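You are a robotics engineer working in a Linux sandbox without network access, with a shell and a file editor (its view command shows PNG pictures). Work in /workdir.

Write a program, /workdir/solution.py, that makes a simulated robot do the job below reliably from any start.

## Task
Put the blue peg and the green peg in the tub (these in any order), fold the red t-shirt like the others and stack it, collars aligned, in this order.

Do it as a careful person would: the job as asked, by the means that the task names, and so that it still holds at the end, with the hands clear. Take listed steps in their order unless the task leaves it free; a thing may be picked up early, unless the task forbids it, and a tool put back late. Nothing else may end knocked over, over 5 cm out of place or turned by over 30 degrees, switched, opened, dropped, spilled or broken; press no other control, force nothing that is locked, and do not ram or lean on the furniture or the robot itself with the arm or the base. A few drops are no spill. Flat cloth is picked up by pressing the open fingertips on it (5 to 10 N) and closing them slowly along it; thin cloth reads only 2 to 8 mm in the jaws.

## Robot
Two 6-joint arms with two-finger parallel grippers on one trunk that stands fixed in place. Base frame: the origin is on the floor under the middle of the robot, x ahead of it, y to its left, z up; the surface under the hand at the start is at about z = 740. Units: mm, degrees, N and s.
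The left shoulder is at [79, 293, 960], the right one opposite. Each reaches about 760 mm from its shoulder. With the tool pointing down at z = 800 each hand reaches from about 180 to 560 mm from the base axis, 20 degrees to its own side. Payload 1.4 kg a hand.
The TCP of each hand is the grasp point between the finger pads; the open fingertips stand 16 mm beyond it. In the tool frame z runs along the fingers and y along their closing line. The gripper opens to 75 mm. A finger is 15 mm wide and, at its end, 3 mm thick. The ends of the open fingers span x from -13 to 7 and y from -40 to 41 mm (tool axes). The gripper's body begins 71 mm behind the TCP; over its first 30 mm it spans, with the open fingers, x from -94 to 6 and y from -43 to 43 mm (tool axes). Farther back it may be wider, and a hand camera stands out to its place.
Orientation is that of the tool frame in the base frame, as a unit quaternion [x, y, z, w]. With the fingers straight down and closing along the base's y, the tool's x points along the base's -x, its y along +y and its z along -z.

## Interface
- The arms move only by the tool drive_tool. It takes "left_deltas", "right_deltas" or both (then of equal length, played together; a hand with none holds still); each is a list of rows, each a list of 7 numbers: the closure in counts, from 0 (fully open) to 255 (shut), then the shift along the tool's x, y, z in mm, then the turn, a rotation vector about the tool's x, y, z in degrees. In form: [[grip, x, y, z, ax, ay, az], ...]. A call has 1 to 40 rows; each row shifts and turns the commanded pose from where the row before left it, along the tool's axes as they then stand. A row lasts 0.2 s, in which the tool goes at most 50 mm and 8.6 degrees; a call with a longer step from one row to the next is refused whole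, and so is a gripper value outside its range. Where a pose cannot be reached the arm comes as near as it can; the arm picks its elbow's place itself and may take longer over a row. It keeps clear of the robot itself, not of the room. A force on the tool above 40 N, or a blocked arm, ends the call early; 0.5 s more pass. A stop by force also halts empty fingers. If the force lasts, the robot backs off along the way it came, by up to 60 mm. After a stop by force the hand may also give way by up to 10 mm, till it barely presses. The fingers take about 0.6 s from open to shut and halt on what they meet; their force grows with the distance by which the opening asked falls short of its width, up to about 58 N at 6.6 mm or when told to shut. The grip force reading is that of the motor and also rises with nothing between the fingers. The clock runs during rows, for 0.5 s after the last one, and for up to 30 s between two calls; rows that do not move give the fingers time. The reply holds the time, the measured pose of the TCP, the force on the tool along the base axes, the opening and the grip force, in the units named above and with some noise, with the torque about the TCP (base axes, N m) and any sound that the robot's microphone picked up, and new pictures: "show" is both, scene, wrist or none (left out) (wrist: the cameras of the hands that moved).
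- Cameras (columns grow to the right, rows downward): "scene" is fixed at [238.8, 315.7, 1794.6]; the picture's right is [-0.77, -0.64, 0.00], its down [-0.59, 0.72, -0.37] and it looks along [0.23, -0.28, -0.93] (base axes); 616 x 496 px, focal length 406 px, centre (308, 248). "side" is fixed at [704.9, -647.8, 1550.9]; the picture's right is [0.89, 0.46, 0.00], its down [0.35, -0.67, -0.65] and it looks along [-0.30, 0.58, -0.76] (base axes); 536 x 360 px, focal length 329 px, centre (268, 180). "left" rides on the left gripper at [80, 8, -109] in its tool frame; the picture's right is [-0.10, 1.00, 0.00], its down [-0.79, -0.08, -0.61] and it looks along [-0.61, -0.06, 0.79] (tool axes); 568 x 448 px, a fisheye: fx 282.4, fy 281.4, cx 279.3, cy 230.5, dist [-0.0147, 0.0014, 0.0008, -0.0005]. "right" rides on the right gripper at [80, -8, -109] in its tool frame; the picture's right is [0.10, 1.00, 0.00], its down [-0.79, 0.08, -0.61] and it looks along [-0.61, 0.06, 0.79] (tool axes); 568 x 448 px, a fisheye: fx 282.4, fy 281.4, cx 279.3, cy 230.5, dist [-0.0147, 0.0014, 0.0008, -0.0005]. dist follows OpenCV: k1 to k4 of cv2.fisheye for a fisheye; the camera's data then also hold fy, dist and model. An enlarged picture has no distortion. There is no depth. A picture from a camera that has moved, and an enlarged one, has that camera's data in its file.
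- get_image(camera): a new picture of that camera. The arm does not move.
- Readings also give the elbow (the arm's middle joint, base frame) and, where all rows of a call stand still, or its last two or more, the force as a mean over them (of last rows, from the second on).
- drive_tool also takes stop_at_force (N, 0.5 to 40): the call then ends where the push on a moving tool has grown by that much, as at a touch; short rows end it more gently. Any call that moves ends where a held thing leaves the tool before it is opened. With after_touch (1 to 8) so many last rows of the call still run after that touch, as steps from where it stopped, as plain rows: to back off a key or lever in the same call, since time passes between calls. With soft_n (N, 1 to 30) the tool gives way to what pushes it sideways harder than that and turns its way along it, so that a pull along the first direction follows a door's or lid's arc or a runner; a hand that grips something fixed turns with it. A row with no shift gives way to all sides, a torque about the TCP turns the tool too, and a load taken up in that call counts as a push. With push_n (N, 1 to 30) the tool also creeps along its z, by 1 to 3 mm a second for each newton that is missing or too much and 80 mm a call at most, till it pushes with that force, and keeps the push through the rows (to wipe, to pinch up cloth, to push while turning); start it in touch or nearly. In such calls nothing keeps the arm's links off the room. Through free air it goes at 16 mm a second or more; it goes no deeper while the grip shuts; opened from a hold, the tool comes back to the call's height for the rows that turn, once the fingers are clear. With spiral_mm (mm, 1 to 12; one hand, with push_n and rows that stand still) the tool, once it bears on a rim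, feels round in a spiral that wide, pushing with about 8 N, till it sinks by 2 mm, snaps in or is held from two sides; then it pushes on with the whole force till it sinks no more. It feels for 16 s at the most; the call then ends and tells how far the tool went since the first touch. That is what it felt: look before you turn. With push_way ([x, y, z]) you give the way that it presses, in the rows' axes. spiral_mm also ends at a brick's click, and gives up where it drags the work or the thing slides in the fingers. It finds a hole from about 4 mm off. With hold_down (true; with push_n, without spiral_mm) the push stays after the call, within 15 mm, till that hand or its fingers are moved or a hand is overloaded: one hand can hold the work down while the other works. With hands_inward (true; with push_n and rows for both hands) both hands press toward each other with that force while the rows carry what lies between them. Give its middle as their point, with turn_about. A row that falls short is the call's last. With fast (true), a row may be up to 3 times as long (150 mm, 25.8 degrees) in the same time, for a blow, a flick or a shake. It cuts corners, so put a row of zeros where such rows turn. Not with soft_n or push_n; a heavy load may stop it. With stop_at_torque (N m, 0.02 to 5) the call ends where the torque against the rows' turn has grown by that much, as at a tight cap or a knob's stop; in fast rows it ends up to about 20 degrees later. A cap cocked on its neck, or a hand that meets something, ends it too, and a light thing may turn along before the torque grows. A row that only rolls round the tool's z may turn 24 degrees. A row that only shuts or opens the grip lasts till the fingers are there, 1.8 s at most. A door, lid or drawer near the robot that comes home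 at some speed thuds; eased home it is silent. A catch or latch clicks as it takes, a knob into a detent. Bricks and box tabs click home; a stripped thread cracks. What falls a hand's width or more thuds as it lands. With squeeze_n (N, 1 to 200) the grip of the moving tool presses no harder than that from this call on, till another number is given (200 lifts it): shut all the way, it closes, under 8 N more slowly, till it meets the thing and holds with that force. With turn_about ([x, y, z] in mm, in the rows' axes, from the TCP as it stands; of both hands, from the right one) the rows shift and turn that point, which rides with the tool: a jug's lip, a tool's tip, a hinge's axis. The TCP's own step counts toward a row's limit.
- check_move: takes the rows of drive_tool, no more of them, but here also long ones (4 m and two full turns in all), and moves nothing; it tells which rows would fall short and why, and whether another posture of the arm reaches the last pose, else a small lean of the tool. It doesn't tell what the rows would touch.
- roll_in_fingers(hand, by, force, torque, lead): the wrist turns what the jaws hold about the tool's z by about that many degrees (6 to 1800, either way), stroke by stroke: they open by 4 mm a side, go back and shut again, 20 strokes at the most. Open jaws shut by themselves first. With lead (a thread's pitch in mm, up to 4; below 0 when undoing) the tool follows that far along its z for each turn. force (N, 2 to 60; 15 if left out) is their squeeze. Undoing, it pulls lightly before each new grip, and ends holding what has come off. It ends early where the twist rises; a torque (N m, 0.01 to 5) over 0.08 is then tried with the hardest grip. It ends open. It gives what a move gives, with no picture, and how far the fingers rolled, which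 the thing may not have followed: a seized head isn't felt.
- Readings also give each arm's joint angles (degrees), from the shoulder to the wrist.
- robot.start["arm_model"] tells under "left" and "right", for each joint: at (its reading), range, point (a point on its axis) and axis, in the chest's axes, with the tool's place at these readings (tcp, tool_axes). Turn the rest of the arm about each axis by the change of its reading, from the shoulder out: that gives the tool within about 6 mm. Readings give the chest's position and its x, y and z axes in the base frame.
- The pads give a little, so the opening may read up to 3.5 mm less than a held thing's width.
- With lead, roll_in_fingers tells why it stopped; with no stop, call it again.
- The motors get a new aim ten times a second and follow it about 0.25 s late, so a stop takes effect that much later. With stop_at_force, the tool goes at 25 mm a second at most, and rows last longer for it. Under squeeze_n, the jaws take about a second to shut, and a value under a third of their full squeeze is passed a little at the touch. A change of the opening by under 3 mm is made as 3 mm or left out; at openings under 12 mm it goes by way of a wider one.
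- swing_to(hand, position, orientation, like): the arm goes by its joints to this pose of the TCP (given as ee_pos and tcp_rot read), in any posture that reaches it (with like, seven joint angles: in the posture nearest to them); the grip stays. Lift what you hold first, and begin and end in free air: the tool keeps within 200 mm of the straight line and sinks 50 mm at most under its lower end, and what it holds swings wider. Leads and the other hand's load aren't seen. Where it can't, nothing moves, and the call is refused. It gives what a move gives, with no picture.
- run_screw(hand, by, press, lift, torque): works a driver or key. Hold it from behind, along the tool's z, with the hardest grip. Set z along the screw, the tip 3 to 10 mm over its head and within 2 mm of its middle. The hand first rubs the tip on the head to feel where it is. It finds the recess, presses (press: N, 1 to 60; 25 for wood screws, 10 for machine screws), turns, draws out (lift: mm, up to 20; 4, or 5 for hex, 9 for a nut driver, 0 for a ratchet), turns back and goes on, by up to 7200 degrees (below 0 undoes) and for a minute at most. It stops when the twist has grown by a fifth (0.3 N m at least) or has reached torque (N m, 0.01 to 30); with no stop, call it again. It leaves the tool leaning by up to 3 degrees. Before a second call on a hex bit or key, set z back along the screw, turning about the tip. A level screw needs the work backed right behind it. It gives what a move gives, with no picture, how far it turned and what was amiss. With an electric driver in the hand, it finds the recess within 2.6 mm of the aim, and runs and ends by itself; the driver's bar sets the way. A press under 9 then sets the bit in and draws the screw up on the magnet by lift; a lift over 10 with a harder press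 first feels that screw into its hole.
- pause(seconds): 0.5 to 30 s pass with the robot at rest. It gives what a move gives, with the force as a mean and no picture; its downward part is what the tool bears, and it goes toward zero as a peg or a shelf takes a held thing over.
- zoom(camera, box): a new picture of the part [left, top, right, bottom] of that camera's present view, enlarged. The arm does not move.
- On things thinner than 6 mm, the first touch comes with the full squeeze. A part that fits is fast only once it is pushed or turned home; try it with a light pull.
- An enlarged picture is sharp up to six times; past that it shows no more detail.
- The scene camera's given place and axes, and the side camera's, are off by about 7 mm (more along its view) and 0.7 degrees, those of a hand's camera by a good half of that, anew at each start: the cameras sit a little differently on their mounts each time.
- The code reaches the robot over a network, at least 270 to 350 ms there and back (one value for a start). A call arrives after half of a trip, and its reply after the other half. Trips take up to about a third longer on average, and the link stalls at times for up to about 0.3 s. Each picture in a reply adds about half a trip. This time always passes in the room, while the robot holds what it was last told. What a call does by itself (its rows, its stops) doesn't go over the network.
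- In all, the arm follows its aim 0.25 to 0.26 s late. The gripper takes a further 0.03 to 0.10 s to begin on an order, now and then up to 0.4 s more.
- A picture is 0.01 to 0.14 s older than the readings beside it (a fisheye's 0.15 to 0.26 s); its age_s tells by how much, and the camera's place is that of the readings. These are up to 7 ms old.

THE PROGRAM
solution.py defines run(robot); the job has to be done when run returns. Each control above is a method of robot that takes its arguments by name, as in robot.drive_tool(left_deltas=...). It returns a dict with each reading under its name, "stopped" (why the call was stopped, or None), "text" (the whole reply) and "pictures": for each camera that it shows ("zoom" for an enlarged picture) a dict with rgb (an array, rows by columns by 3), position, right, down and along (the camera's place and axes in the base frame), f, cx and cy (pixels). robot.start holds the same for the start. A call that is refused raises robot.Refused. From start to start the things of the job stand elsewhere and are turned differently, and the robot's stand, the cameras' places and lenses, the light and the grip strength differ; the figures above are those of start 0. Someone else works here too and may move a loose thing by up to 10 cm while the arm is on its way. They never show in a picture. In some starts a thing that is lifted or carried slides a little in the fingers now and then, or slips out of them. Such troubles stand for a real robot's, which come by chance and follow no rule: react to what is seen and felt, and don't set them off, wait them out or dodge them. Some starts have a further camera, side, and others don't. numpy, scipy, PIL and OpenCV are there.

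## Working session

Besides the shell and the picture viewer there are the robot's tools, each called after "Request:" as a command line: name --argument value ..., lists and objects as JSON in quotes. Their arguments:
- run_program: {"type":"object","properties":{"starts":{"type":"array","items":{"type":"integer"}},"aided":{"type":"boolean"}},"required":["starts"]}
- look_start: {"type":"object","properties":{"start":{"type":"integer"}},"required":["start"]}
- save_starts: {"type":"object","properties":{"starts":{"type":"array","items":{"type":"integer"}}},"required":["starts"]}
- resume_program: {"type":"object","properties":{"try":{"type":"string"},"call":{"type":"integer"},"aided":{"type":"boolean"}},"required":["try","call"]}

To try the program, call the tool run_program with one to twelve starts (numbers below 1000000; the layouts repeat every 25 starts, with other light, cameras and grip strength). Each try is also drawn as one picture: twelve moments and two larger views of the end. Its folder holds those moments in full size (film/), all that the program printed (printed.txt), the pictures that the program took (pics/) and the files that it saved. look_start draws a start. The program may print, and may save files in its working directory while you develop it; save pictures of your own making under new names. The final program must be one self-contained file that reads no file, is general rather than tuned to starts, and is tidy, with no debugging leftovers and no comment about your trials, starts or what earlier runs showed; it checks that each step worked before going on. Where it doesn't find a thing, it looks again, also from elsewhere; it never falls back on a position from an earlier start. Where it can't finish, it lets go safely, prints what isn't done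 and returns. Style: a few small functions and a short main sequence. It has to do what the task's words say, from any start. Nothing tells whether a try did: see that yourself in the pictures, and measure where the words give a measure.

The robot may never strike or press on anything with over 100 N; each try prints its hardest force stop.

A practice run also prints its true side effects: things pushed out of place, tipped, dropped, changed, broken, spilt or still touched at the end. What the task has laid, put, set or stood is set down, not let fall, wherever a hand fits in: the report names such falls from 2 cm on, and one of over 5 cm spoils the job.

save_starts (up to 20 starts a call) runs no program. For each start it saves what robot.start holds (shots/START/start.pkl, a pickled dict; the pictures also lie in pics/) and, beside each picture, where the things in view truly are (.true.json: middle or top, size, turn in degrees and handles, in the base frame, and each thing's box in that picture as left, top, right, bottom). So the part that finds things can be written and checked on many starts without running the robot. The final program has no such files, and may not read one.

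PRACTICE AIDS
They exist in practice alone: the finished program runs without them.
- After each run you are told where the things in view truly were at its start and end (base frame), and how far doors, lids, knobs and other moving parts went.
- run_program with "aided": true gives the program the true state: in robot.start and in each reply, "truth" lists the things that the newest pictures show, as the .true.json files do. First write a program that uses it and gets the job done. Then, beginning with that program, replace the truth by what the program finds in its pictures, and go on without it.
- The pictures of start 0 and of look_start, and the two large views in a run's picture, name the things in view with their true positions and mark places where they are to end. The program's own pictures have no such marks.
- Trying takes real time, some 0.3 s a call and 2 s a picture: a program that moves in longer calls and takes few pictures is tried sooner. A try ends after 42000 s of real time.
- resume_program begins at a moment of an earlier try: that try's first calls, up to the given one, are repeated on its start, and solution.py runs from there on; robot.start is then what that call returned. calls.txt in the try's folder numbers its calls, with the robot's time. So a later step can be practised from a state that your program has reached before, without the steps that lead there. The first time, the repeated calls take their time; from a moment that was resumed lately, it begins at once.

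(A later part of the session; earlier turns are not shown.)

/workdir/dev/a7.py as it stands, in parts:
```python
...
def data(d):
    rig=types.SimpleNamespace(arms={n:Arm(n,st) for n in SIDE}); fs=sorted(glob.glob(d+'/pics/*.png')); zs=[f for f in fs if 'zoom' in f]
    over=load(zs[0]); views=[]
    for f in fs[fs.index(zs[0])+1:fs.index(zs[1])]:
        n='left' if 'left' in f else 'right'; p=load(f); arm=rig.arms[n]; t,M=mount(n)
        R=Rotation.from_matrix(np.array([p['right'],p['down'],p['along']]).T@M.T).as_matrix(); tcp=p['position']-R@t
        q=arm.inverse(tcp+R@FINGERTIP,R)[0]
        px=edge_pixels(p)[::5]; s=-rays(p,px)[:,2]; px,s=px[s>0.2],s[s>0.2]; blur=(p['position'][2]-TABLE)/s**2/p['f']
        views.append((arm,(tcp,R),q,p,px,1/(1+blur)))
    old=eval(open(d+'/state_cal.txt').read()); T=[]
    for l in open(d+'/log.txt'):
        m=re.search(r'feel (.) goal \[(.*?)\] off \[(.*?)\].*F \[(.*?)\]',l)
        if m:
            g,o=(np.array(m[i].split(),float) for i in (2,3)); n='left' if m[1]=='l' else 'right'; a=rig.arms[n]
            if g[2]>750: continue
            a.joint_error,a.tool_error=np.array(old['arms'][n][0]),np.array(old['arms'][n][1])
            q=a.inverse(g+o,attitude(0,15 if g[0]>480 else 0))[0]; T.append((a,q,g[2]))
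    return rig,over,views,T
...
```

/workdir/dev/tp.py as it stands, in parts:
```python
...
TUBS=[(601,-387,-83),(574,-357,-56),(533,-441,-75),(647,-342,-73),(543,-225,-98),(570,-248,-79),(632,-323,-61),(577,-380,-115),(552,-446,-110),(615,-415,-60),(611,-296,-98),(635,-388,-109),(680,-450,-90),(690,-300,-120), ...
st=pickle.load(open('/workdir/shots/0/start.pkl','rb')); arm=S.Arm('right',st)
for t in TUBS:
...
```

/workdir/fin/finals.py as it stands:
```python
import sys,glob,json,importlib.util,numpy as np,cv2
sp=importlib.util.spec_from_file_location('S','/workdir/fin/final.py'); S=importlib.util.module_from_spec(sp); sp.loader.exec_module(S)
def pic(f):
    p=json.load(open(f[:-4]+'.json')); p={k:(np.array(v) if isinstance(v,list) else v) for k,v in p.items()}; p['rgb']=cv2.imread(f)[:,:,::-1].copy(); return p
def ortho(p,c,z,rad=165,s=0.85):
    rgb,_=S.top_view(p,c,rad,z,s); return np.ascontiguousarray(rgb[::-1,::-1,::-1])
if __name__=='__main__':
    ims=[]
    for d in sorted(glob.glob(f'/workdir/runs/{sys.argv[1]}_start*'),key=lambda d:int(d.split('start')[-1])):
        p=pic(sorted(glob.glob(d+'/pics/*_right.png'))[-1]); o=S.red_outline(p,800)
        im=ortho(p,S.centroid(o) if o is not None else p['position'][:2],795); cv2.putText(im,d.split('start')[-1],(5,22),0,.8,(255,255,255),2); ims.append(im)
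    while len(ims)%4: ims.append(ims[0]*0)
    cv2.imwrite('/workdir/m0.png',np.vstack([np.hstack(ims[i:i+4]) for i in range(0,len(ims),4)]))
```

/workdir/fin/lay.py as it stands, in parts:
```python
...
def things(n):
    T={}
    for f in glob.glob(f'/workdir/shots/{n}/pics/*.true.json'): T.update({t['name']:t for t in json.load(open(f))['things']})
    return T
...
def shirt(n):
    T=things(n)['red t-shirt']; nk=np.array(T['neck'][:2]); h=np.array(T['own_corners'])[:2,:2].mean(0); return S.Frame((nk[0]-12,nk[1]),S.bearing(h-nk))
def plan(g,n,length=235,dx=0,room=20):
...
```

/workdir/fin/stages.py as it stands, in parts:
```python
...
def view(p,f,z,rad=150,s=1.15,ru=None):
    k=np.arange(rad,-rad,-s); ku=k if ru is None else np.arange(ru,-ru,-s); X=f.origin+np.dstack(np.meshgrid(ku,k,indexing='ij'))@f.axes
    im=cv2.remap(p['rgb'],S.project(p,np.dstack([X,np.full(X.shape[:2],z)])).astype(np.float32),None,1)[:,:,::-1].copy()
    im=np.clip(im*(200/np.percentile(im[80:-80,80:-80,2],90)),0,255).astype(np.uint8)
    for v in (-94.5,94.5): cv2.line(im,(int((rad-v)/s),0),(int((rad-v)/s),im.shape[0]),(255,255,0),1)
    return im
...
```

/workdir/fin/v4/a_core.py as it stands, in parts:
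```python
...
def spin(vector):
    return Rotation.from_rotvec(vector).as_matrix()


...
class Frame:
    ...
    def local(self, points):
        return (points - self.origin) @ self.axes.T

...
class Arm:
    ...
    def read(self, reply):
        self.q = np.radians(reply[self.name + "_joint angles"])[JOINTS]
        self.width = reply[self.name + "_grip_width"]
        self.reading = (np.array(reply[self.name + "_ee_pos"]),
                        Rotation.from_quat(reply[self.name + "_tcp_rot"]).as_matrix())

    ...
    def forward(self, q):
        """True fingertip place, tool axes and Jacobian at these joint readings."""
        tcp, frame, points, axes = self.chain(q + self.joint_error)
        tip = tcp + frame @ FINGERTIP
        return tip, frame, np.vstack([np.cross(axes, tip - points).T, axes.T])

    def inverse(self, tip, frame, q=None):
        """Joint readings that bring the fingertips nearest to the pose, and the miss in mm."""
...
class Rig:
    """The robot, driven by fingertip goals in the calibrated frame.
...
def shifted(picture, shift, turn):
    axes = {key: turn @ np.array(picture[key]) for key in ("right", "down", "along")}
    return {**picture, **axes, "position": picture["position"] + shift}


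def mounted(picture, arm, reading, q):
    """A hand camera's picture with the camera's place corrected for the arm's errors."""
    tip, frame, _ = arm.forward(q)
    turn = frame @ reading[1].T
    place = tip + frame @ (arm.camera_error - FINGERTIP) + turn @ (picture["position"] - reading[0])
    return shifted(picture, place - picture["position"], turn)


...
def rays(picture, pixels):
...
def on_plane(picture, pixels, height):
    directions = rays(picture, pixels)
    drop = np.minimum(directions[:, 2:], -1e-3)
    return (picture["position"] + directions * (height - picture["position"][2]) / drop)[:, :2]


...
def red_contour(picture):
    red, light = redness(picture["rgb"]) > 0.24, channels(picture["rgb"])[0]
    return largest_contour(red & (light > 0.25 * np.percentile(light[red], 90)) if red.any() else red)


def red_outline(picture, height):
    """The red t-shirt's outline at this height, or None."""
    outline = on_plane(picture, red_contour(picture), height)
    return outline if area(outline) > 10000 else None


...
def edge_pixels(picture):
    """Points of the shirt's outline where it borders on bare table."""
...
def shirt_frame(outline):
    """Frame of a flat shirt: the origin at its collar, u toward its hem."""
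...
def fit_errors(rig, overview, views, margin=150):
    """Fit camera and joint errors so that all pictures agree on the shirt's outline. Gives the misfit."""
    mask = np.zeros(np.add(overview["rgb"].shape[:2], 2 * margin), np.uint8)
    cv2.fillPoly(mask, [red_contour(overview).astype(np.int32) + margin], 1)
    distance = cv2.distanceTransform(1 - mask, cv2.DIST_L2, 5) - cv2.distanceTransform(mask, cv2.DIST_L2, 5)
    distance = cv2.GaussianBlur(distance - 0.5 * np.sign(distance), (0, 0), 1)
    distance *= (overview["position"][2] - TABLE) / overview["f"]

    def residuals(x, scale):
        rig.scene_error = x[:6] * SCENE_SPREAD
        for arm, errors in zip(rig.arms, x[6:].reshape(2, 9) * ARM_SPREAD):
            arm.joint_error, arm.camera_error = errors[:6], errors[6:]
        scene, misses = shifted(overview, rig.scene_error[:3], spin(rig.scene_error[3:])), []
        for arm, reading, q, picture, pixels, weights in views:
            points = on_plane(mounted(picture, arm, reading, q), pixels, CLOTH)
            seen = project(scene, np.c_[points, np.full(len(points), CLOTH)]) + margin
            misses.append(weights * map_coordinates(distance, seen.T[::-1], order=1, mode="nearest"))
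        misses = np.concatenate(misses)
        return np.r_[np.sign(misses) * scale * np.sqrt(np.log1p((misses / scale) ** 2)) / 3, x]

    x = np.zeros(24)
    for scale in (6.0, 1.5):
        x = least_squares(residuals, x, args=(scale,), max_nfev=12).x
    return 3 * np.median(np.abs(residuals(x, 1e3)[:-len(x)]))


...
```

View /workdir/m0.png

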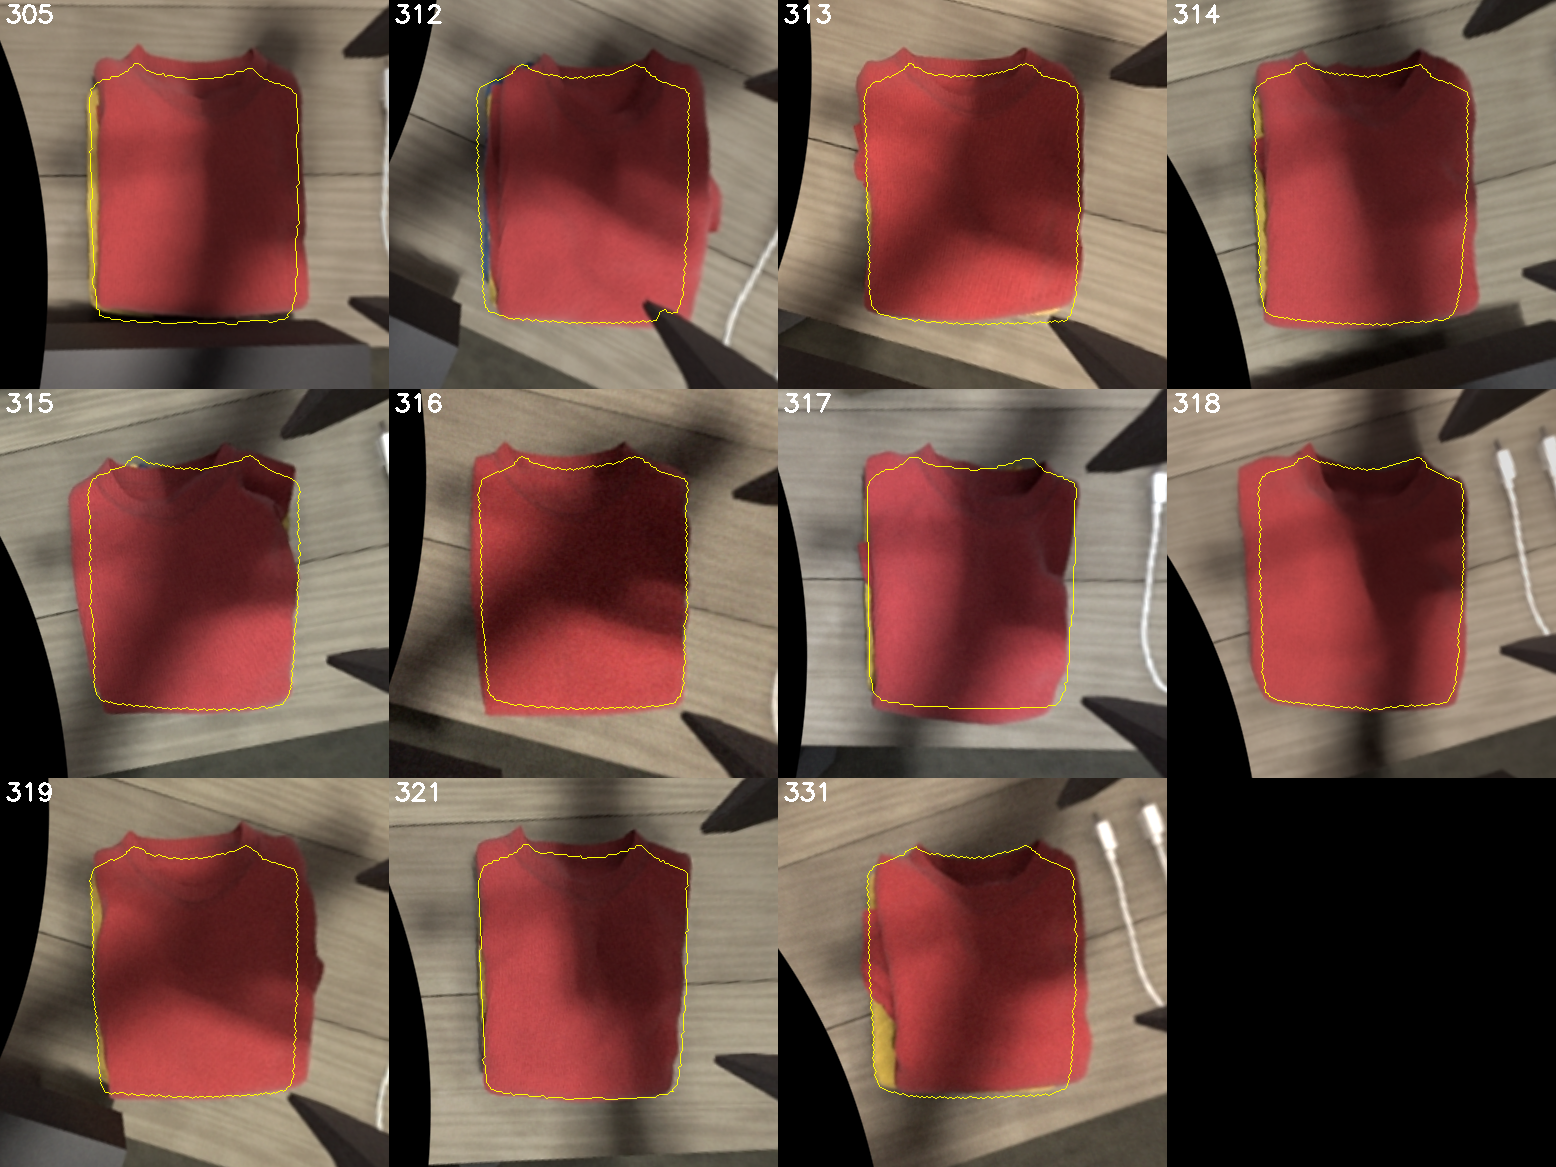

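```bash
cd /workdir/fin; cat > al.py <<'E'
import sys,glob,numpy as np,cv2
from finals import S,pic
ims=[]
for f in sys.argv[1:]:
    p=pic('/workdir/runs/'+f+'.png'); im=p['rgb'][:,:,::-1].copy()
    c=S.red_contour(p); e=S.edge_pixels(p).astype(int)
    for x,y in c: cv2.circle(im,(int(x),int(y)),1,(255,255,0),-1)
    for x,y in e: cv2.circle(im,(int(x),int(y)),2,(0,255,0),-1)
    im=cv2.resize(im,(480,380)); cv2.putText(im,f[9:12]+' '+f.split('/')[-1],(5,22),0,.7,(255,255,255),2); ims.append(im)
while len(ims)%3: ims.append(ims[0]*0)
cv2.imwrite('/workdir/m1.png',np.vstack([np.hstack(ims[i:i+3]) for i in range(0,len(ims),3)]))
E
ls ../runs/039_start318/pics | grep png | sed -n '32,62p' | tr '\n' ' '; d=039_start320/pics; python3 al.py $d/111_zoom $d/132_zoom $d/134_left $d/142_left $d/174_left $d/182_zoom
```

```text
085_zoom.png 086_zoom.png 089_right.png 095_right.png 100_right.png 103_zoom.png 105_right.png 108_zoom.png 109_zoom.png 110_zoom.png 120_zoom.png 123_left.png 128_zoom.png 131_left.png 139_zoom.png 141_right.png 149_zoom.png 151_left.png 156_left.png 164_zoom.png 166_left.png 174_zoom.png 178_left.png 178_right.png 183_left.png 183_right.png 188_zoom.png 195_zoom.png 196_zoom.png 197_zoom.png 199_right.png 
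```

View /workdir/m1.png

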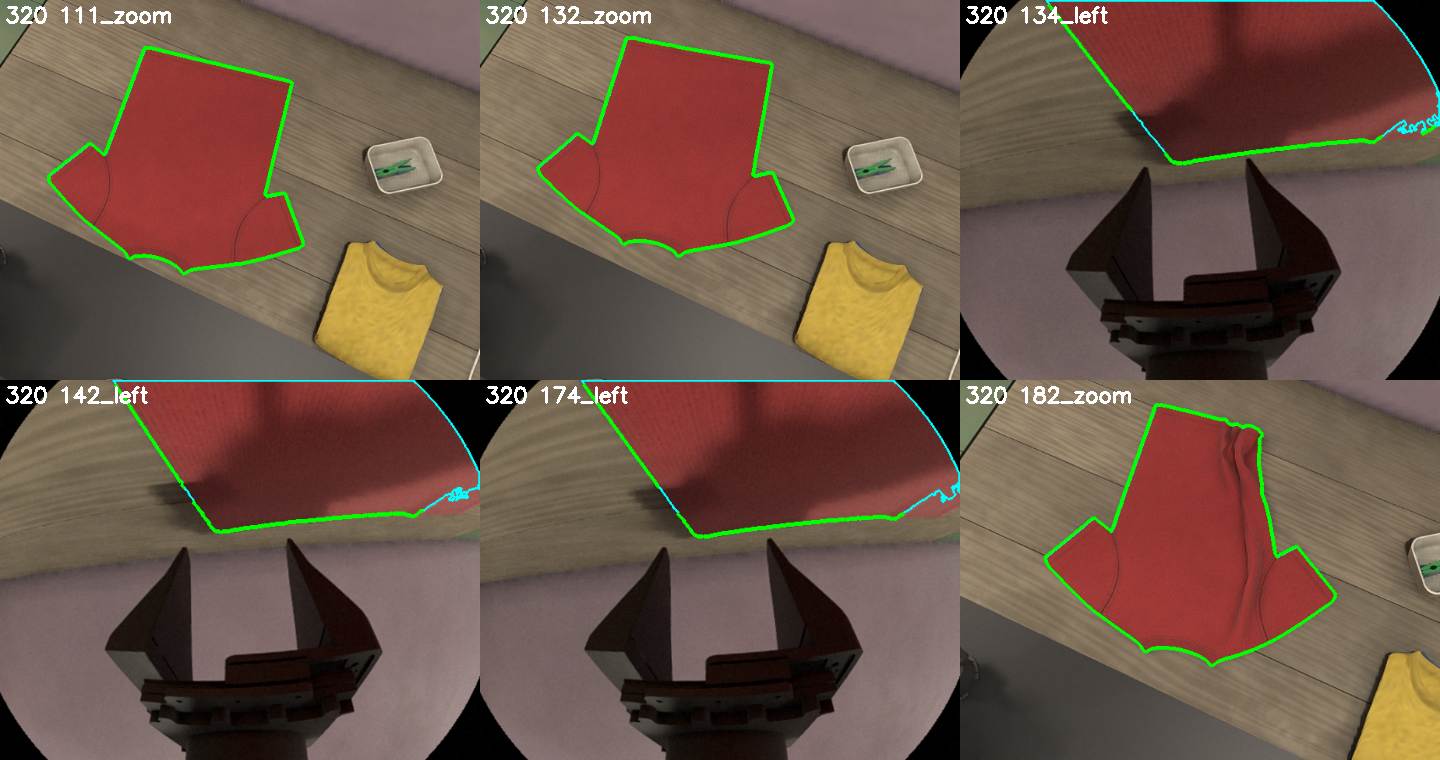

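```bash
cd /workdir/fin; cat ../runs/039_start320/pics/134_left.json; echo; cat > recal.py <<'E'
import sys,glob,pickle,numpy as np,cv2
from finals import S,pic
from scipy.spatial import cKDTree
np.set_printoptions(precision=1,suppress=True,linewidth=200)
class R: pass
ST=pickle.load(open('/workdir/shots/0/start.pkl','rb'))
def mount(name):
    p=ST['pictures'][name]; Rt=S.Rotation.from_quat(ST[name+'_tcp_rot']).as_matrix()
    return Rt.T@(np.array(p['position'])-ST[name+'_ee_pos']),Rt.T@np.array([p['right'],p['down'],p['along']]).T
def state(rig,f):
    p=pic(f); name='left' if 'left' in f else 'right'; arm=getattr(rig,name); off,A=mount(name)
    Rt=S.Rotation.from_matrix(np.array([p['right'],p['down'],p['along']]).T@A.T).as_matrix(); tcp=p['position']-Rt@off
    keep=arm.joint_error; arm.joint_error=np.zeros(6); q,_=arm.inverse(tcp+Rt@S.FINGERTIP,Rt); arm.joint_error=keep
    return arm,(tcp,Rt),q,p
def load(d):
    r=R(); r.start=ST; rig=S.Rig(r); fs=sorted(glob.glob(d+'/pics/*.png')); fs=[f for f in fs if '/000_' not in f]
    zs=[i for i,f in enumerate(fs) if 'zoom' in f]; views=[]
    for f in fs[zs[1]+1:zs[2]]:
        arm,reading,q,p=state(rig,f); px=S.edge_pixels(p)[::5]; st=-S.rays(p,px)[:,2]; px,st=px[st>.2],st[st>.2]
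        views.append((arm,reading,q,p,px,1/(1+(p['position'][2]-S.TABLE)/st**2/p['f'])))
    return rig,pic(fs[zs[1]]),views,fs
def misses(rig,view,scene):
    arm,reading,q,p=view[:4]; m=S.mounted(p,arm,reading,q); seen=S.on_plane(m,S.edge_pixels(p),S.CLOTH+2)
    seen=seen[np.linalg.norm(seen-m['position'][:2],axis=1)<280]
    o=S.red_outline(S.shifted(scene,rig.scene_error[:3],S.spin(rig.scene_error[3:])),S.CLOTH)
    return np.median(cKDTree(o).query(seen)[0]) if len(seen)>100 else np.nan
def later(rig,fs):
    out=[]
    for a,b in zip(fs[16:],fs[17:]):
        if 'zoom' in a and 'zoom' not in b and S.red_outline(pic(a),744) is not None: out.append((b.split('/')[-1][:5],round(float(misses(rig,state(rig,b),pic(a))),1)))
    return out
if __name__=='__main__':
  for d in sys.argv[1:]:
    rig,ov,views,fs=load('/workdir/runs/'+d)
    print(d,len(views),'raw',np.array([misses(rig,v,ov) for v in views])); print(' raw later',later(rig,fs))
    print(' fit',S.fit_errors(rig,ov,views),np.array([misses(rig,v,ov) for v in views]),[len(v[4]) for v in views])
    print(' scene',rig.scene_error/S.SCENE_SPREAD,*[np.r_[a.joint_error,a.camera_error]/S.ARM_SPREAD for a in rig.arms]); print(' later',later(rig,fs))
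E
python3 recal.py 039_start320 039_start318 039_start321
```

```text
{"position": [477.8, -49.1, 836.3], "right": [-0.1312, 0.9908, -0.0322], "down": [0.0494, 0.039, 0.998], "along": [0.9901, 0.1294, -0.0541], "f": 282.4, "cx": 279.3, "cy": 230.5, "fy": 281.4, "dist": [-0.0147, 0.0014, 0.0008, -0.0005], "model": "fisheye", "age_s": 0.214}
039_start320 12 raw [13.9 15.5 29.3 36.1 11.6 12.2  4.8  6.  20.  30.  10.3  8.5]
 raw later [('049_r', 12.1), ('064_r', nan), ('070_l', 6.3), ('089_r', 12.8), ('102_r', nan), ('106_r', nan), ('134_l', 74.4), ('142_l', 63.5), ('150_l', 68.1), ('158_l', 67.3), ('166_l', 65.1), ('174_l', 60.9)]
 fit 0.82614093171422 [1.5 1.9 2.1 8.1 1.1 3.5 7.1 3.6 3.5 1.5 1.2 2.2] [159, 97, 102, 112, 132, 107, 75, 98, 123, 109, 126, 158]
 scene [-0.7 -0.5  0.1 -0.3  2.1  0.1] [-0.1  1.1  0.4  2.5  0.8 -0.2  0.   0.1  0.4] [-0.   2.   0.   2.1  0.2  0.   0.5 -0.5  1.1]
 later [('049_r', 1.9), ('064_r', nan), ('070_l', 7.5), ('089_r', 3.3), ('102_r', nan), ('106_r', nan), ('134_l', 35.6), ('142_l', 27.5), ('150_l', 30.7), ('158_l', 30.2), ('166_l', 28.4), ('174_l', 25.1)]
039_start318 12 raw [10.1 21.7 29.3 25.5 15.4 14.8 13.   9.8  4.9  8.4 18.7 16.8]
 raw later [('052_r', 12.5), ('073_l', 5.9), ('089_r', 13.2), ('105_r', nan), ('123_l', 42.8), ('131_l', 45.0), ('141_r', 16.7), ('151_l', 22.0), ('166_l', 10.8), ('178_l', nan), ('199_r', nan), ('248_r', 16.7)]
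 fit 0.7807609739890986 [6.  1.1 2.  3.8 3.1 1.9 2.  1.2 6.9 1.2 1.5 1.6] [114, 98, 122, 104, 128, 116, 100, 97, 119, 116, 150, 139]
 scene [-0.1 -0.   0.4 -1.2  1.2 -0.9] [-1.6  0.1  0.2  1.6  0.3  0.1  0.5 -0.  -0.1] [ 0.1  0.   0.2  0.   0.4 -0.5  0.4  0.  -2.2]
 later [('052_r', 4.1), ('073_l', 10.7), ('089_r', 2.6), ('105_r', nan), ('123_l', 52.6), ('131_l', 10.4), ('141_r', 0.9), ('151_l', 1.3), ('166_l', 1.2), ('178_l', nan), ('199_r', nan), ('248_r', 29.7)]
039_start321 12 raw [ 8.8  6.6 14.8 26.3 14.4  4.6 12.3 15.9 19.1  8.9 16.1 21.3]
 raw later [('049_r', 14.4), ('069_l', 7.9), ('085_r', 15.1), ('103_r', nan), ('110_l', 16.4), ('121_r', 24.2), ('132_l', 6.3), ('142_l', 8.0), ('155_l', 13.8), ('172_r', nan), ('221_r', 26.9)]
 fit 0.6298052844279395 [2.2 1.6 1.4 1.6 1.3 2.2 1.1 1.  2.1 3.2 0.9 1.8] [114, 110, 153, 108, 117, 156, 106, 100, 127, 112, 129, 126]
 scene [ 0.5  0.  -0.9  0.4 -1.6 -0. ] [ 0.  -0.3 -0.3 -0.6 -0.8 -0.1  0.1  0.3 -0.4] [-1.5  0.2 -0.2  0.5 -0.  -0.1  0.2 -0.6 -0.1]
 later [('049_r', 1.6), ('069_l', 1.8), ('085_r', 2.0), ('103_r', nan), ('110_l', 6.5), ('121_r', 1.1), ('132_l', 3.5), ('142_l', 2.4), ('155_l', 5.1), ('172_r', nan), ('221_r', 11.7)]
```

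```bash
cd /workdir/fin; cat > rc2.py <<'E'
from recal import *
rig,ov,views,fs=load('/workdir/runs/039_start320'); S.fit_errors(rig,ov,views)
sc=lambda p:S.shifted(p,rig.scene_error[:3],S.spin(rig.scene_error[3:]))
o=S.red_outline(sc(ov),744); f=S.shirt_frame(o); l=f.local(o)
print('corners',o[(l@[1,1]).argmax()],o[(l@[1,-1]).argmax()],o[l[:,1].argmin()],o[l[:,1].argmax()],'true (596,296) (652,-32) (326,-175) (240,322)')
im=np.full((900,1500,3),255,np.uint8)
def draw(pts,c,dx):
    for x,y in pts: cv2.circle(im,(int(dx+450-y*1.1),int(950-x*1.1)),1,c,-1)
draw(o,(0,0,0),0)
for v,c in zip(views[:6],[(255,0,0),(0,160,0),(0,0,255),(200,0,200),(0,160,200),(200,160,0)]):
    m=S.mounted(v[3],*v[:3]); draw(S.on_plane(m,v[4],744),c,0); print(np.degrees(v[2]),m['position'])
d='/workdir/runs/039_start320/pics/'; draw(S.red_outline(sc(pic(d+'172_zoom.png')),744),(0,0,0),750)
for n,c in (('134',(255,0,0)),('174',(0,0,255))):
    arm,rd,q,p=state(rig,d+n+'_left.png'); m=S.mounted(p,arm,rd,q); draw(S.on_plane(m,S.edge_pixels(p),746),c,750); tip=arm.forward(q)[0]; print(np.degrees(q),m['position'],tip,arm.forward(q)[1][:,2]); cv2.circle(im,(int(1200-tip[1]*1.1),int(950-tip[0]*1.1)),5,c,-1)
cv2.imwrite('/workdir/m1.png',im[100:850])
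E
python3 rc2.py
```

```text
corners [573.  294.5] [624.4 -25. ] [ 317.4 -171.7] [231.8 334. ] true (596,296) (652,-32) (326,-175) (240,322)
[ -4.8  13.1 116.5  44.8  89.4  -4.9] [242.4 337.7 975.1]
[ 5.6 50.8 66.2 57.  90.1  5.7] [405.5 266.4 934.4]
[25.3 36.2 92.5 45.5 90.4  5.4] [314.8 181.  933.2]
[52.2 48.7 69.5 55.7 90.1 -3.1] [284.3  42.4 937.5]
[ 43.4   4.1 131.8  39.5  86.3 -36.5] [229.3 250.5 955.4]
[ 14.7  -4.6 127.6  51.9  86.7 -25.4] [ 200.6  326.2 1006.9]
[ 36.4  70.   40.3  29.1 120.7  38.8] [466.1 -35.  829.2] [611.5 -14.2 800.1] [ 0.7  0.1 -0.7]
[ 37.1  68.5  44.7  25.8 122.6  39.2] [462.3 -36.5 822.1] [608.  -13.3 796.7] [ 0.7  0.2 -0.7]
```

View /workdir/m1.png

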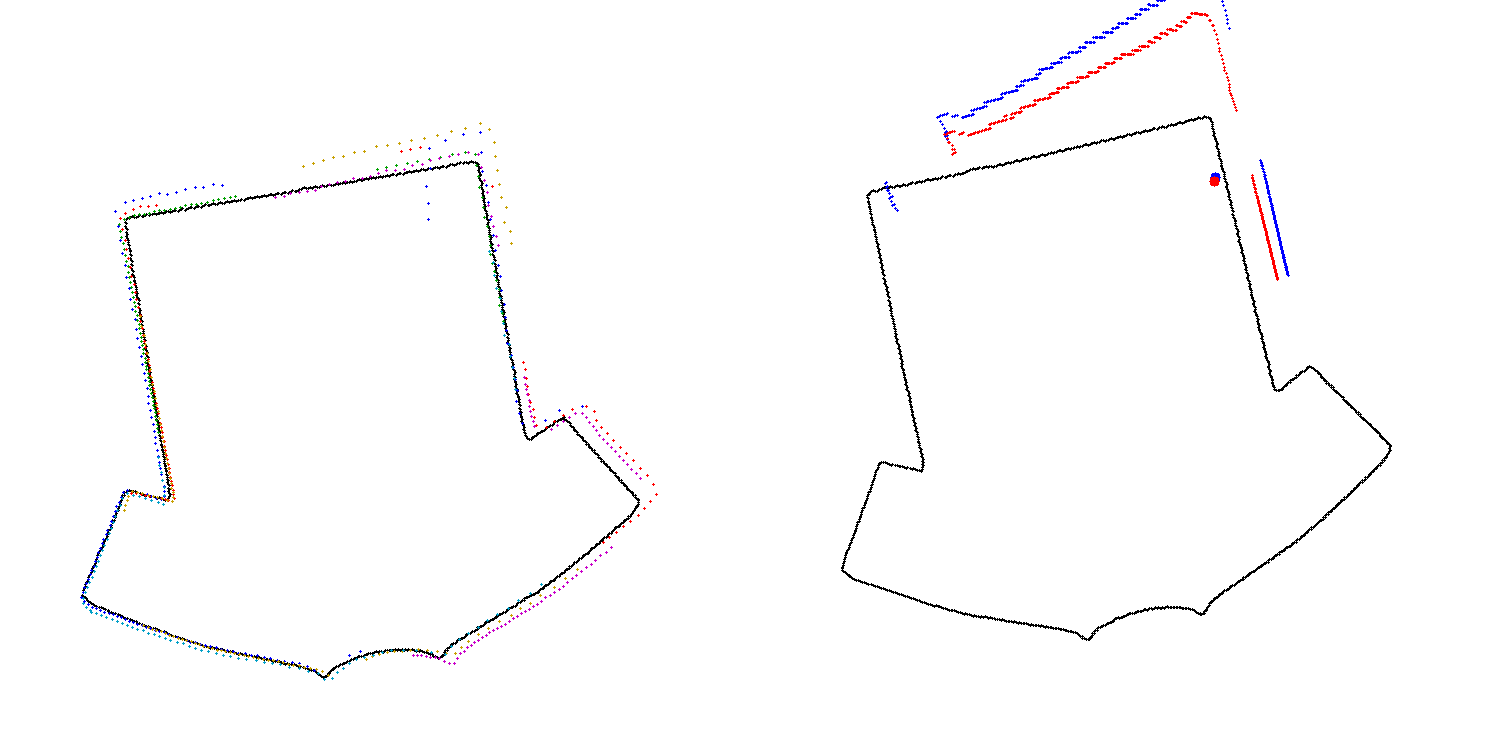

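```bash
cd /workdir/fin; nproc; cat > rc3.py <<'E'
import os; os.environ['OMP_NUM_THREADS']=os.environ['OPENBLAS_NUM_THREADS']='1'
from recal import *
import lay,inspect,time,multiprocessing as mp
cv2.setNumThreads(0)
SRC=inspect.getsource(S.fit_errors)
def variant(**k):
    s=SRC
    for a,b in k.get('sub',[]): assert a in s,a; s=s.replace(a,b)
    s=s.replace("    return 3 * np.median","    rig.cost=np.sum(residuals(x,1.5)**2); rig.x=x\n    return 3 * np.median")
    g=dict(S.__dict__); g.update(k.get('g',{})); exec(s,g); return g['fit_errors']
def score(d,fit):
    rig,ov,views,fs=load(d); t=time.process_time(); m=fit(rig,ov,views); t=time.process_time()-t
    o=S.red_outline(S.shifted(ov,rig.scene_error[:3],S.spin(rig.scene_error[3:])),744); l=S.shirt_frame(o).local(o)
    C=np.array(lay.things(int(d.split('start')[-1])%25)['red t-shirt']['own_corners'])[:,:2]
    err=np.array([o[(l@[1,1]).argmax()],o[(l@[1,-1]).argmax()],o[l[:,1].argmin()],o[l[:,1].argmax()]])-C
    lat=[v for k,v in later(rig,fs) if v==v][:-1]
    return m,rig.cost,*err[:2].mean(0),*err[2:].mean(0),np.nanmax([misses(rig,v,ov) for v in views]),np.median(lat),np.sort(lat)[-1],t
V={'now':{},'long':dict(sub=[('(6.0, 1.5)','(20.0, 6.0, 1.5)'),('max_nfev=12','max_nfev=30')])}
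def job(a): return score(a[0],variant(**V[a[1]]))
def table(ds,names):
    with mp.Pool(min(8,os.cpu_count())) as p: return np.array(p.map(job,[(d,n) for d in ds for n in names])).reshape(len(ds),len(names),-1)
DS=sorted(glob.glob('/workdir/runs/03[489]_start*'))
if __name__=='__main__':
    r=table(DS,list(V)); print('misfit cost hem dx dy  cuffs dx dy  worstview later-median later-max secs')
    for d,x in zip(DS,r): print(d[-12:],*[' '.join(f'{v:5.1f}' for v in y)+' |' for y in x])
E
time python3 rc3.py
```

```text
2
misfit cost hem dx dy  cuffs dx dy  worstview later-median later-max secs
034_start276   0.8 353.0 -13.4  -2.4  -3.0  -2.1   2.7   3.6  14.6   1.4 |   0.7 345.3 -12.7  -3.4  -2.2  -2.9   2.6   3.5  13.1   4.1 |
034_start278   0.6 128.2   4.9   6.3  15.3   3.9   2.2   2.2  14.5   1.4 |   0.5 125.7   4.0   5.3  14.3   3.2   2.1   2.2  14.8   3.7 |
034_start280   0.7 176.2  -3.3  -4.2   9.7  -3.5   4.5   2.8   8.0   1.4 |   0.7 153.6  -3.0  -2.6   9.9  -1.7   3.8   2.6   6.0   4.1 |
034_start281   0.4  69.6  -0.2   2.2  10.4   2.1   2.5   2.1   4.2   1.3 |   0.4  67.1   0.1   2.6  10.6   2.8   2.5   2.0   4.4   2.2 |
034_start283   0.6 138.7   0.7   4.9  12.0   4.1   5.2   3.5   8.7   1.3 |   0.4 115.1  -3.2   6.2   8.6   5.6   3.3   2.8   7.8   3.0 |
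034_start284   0.5 101.1   2.3   5.6  14.6   1.9   2.1   2.2   6.2   1.4 |   0.5  95.8   3.6   5.4  15.8   1.9   2.2   2.5   4.1   3.5 |
034_start287   0.7 228.3 -10.9  -3.9   1.5  -3.2   2.6   3.7   8.8   1.5 |   0.6 218.4  -9.0  -3.3   2.4  -2.4   2.7   2.8   8.1   3.4 |
034_start289   0.5 111.5 -10.7  -1.0  -1.2   1.4   3.2   1.7   5.8   1.5 |   0.5 100.2 -11.4  -2.9  -2.3   0.3   2.4   1.6   5.8   3.2 |
034_start290   0.6 203.7  -2.9  -3.2   4.6  -2.3   3.2   3.0   6.5   1.4 |   0.5 202.6  -2.7  -3.1   4.9  -2.2   3.1   2.9   6.5   4.0 |
034_start291   0.6 125.6  -4.7   0.3   6.1   0.7   3.5   1.4   3.9   1.4 |   0.5 105.5  -5.7  -2.2   5.0  -0.2   3.4   1.9   3.7   4.4 |
034_start294   0.5 112.8  -5.6  -5.4   8.2  -0.4   2.5   2.4   9.8   1.4 |   0.5 109.7  -4.7  -4.3   9.2  -0.5   3.2   2.1   9.5   2.4 |
034_start299   0.6 162.8  -1.2   9.7  12.9   7.1   2.7   1.9   7.2   1.3 |   0.5 132.7   5.6  10.0  18.0   7.7   2.7   3.5   7.1   4.1 |
038_start300   0.7 306.8 -11.4  -0.7  -1.1  -1.3   5.0   3.1   7.6   1.3 |   0.5 265.7 -12.4  -2.2  -3.2  -2.5   2.9   2.6   4.2   4.4 |
038_start301   0.8 407.9 -16.8   0.7  -2.7  -1.4   3.3   3.1   5.9   1.4 |   0.8 404.3 -16.6   1.4  -2.2  -1.0   3.2   3.0   6.4   3.4 |
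038_start302   0.8 170.6   0.6  -1.6  12.0   1.7   5.2   2.1   6.7   1.4 |   0.8 159.4   1.3  -2.6  12.7   0.3   4.4   2.1   5.4   4.4 |
038_start303   0.7 189.9  -3.8  -0.4  11.4  -0.5   4.4   3.3   9.9   1.3 |   0.7 180.6  -5.3  -0.6   9.9   0.1   3.5   2.8   9.0   2.6 |
038_start304   0.6 135.0 -13.0   1.3  -3.6   0.4   2.7   1.6   4.4   1.2 |   0.5 122.5 -10.4   1.1  -1.8   1.2   2.9   1.6   5.6   4.0 |
038_start305   0.8 205.6  -0.2  -2.8  10.3  -1.2   4.3   5.0   8.9   1.3 |   0.7 194.9  -0.8  -1.8   9.8  -1.0   3.9   5.1   8.4   3.3 |
038_start306   0.5 107.0  -3.7   4.5  10.1   4.4   3.6   2.4   4.1   1.4 |   0.4  80.3  -0.3   3.3  11.2   2.8   1.8   1.7   4.1   3.8 |
038_start307   0.5 103.1  -3.6  -3.6   8.2  -0.6   2.0   3.5   3.8   1.4 |   0.5  98.8  -3.4  -3.3   8.4  -0.3   2.1   2.8   3.7   2.5 |
038_start308   0.7 122.6  -2.7   3.8   9.1   3.1   4.7   3.2   6.9   1.3 |   0.6 110.9  -3.7   5.3   8.6   4.2   4.0   3.8   8.6   2.9 |
038_start309   0.5 178.6   1.8  -1.8  15.2  -1.6  21.2   2.4   5.5   1.3 |   0.5 161.7   4.6  -2.0  17.4  -2.0  22.0   1.9   4.4   2.6 |
038_start310   0.5  94.4  -3.8  -2.2   7.5  -0.8   2.4   2.2   8.9   1.4 |   0.5  93.4  -3.4  -2.7   7.6  -1.0   2.4   2.1   9.0   2.8 |
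038_start311   0.7 223.3  -5.7   0.6   6.9   2.0   6.6   5.0  13.2   1.3 |   0.7 221.8  -5.0   1.3   7.1   2.4   6.7   4.8  13.0   2.1 |
039_start305   0.7 195.2  -1.2  -2.5   9.5  -0.6   3.7   3.2   7.9   1.4 |   0.7 193.6  -1.5  -2.3   9.3  -1.1   3.6   3.1   6.9   2.8 |
039_start312   0.5 102.3  -9.0  -0.3   1.5  -1.0   2.6   2.1  10.4   1.4 |   0.5  95.4  -9.3  -1.3   1.5  -1.9   2.2   1.8  10.3   3.7 |
039_start313   0.9 189.9  -7.0   5.1   8.0   5.3   5.4   4.3   7.0   1.4 |   0.7 153.7  -6.1   3.2   8.7   3.6   3.6   4.0   6.3   5.1 |
039_start314   0.6  98.8 -12.0  -1.3  -1.6  -0.2   2.3   1.6  13.9   1.4 |   0.5  94.2 -12.0  -0.6  -1.7   0.7   2.9   1.3  14.4   2.7 |
039_start315   0.5 111.0  -6.7   0.2   5.0   0.3   4.3   2.2   4.8   1.4 |   0.5 102.5  -7.7  -1.0   3.7  -0.2   3.9   2.4   4.4   2.8 |
039_start316   0.7 131.2  -5.0   3.8  10.3   5.5   4.4   2.5   6.3   1.4 |   0.6 116.5  -6.2   2.4   8.4   4.1   3.2   2.4   4.3   4.4 |
039_start317   0.8 183.2 -13.0   4.8   0.3   6.1   4.5   4.4   7.4   1.3 |   0.6 153.8 -12.7   5.0  -2.2   5.8   3.6   2.8   5.8   3.1 |
039_start318   0.8 268.1  -7.4   5.5   2.4   3.8   6.9   3.3  52.6   1.2 |   0.7 236.4 -11.6   6.8  -3.2   4.5   4.9   2.1  49.2   4.6 |
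039_start319   0.6 117.6   0.8   3.6  10.3   2.9   2.1   1.5   3.7   1.4 |   0.5  99.0  -0.5   2.0  10.2   1.3   2.5   1.9   3.7   3.5 |
039_start320   0.8 239.3 -25.3   2.8  -8.4   7.6   8.1  27.9  35.6   1.3 |   0.6 167.0 -29.2   2.5 -14.9   4.9   4.0  23.0  46.2   4.5 |
039_start321   0.6 152.8  -3.6  -4.5   9.7  -2.8   3.2   2.2   6.5   1.3 |   0.5 118.1   0.2  -7.9  13.0  -3.0   2.6   2.0   6.5   2.8 |
039_start331   0.3  72.7   1.0  -1.1  11.8   0.4   1.6   1.4   6.0   1.3 |   0.3  72.2   0.5  -1.6  11.6   0.3   1.6   1.4   5.8   3.0 |
real	2m13.625s
user	3m52.704s
sys	0m21.901s
```

```bash
cd /workdir; cmp solution.py fin/v4/final.py && echo same_as_v4; wc -l solution.py fin/*.py | tail -30; ls runs | tail -15
```

```text
same_as_v4
    52 fin/cmp.py
    19 fin/cmp2.py
   269 fin/d_stack.py
  1444 fin/exp.py
    32 fin/exp_tail.py
  1372 fin/final.py
    13 fin/finals.py
    13 fin/flat.py
    20 fin/flips.py
    42 fin/full.py
    42 fin/full_exp.py
    19 fin/halves.py
    54 fin/harness.py
    12 fin/hoists.py
    25 fin/lay.py
    25 fin/measure.py
    11 fin/mkres.py
    10 fin/packets.py
    12 fin/pats.py
    15 fin/rc2.py
    25 fin/rc3.py
    37 fin/recal.py
    12 fin/seq.py
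    33 fin/stages.py
    28 fin/stk.py
    12 fin/tab.py
    13 fin/tops.py
    13 fin/undefined.py
     6 fin/wsheet.py
  6214 total
038_start309
038_start310
038_start311
039_start305
039_start312
039_start313
039_start314
039_start315
039_start316
039_start317
039_start318
039_start319
039_start320
039_start321
039_start331
```

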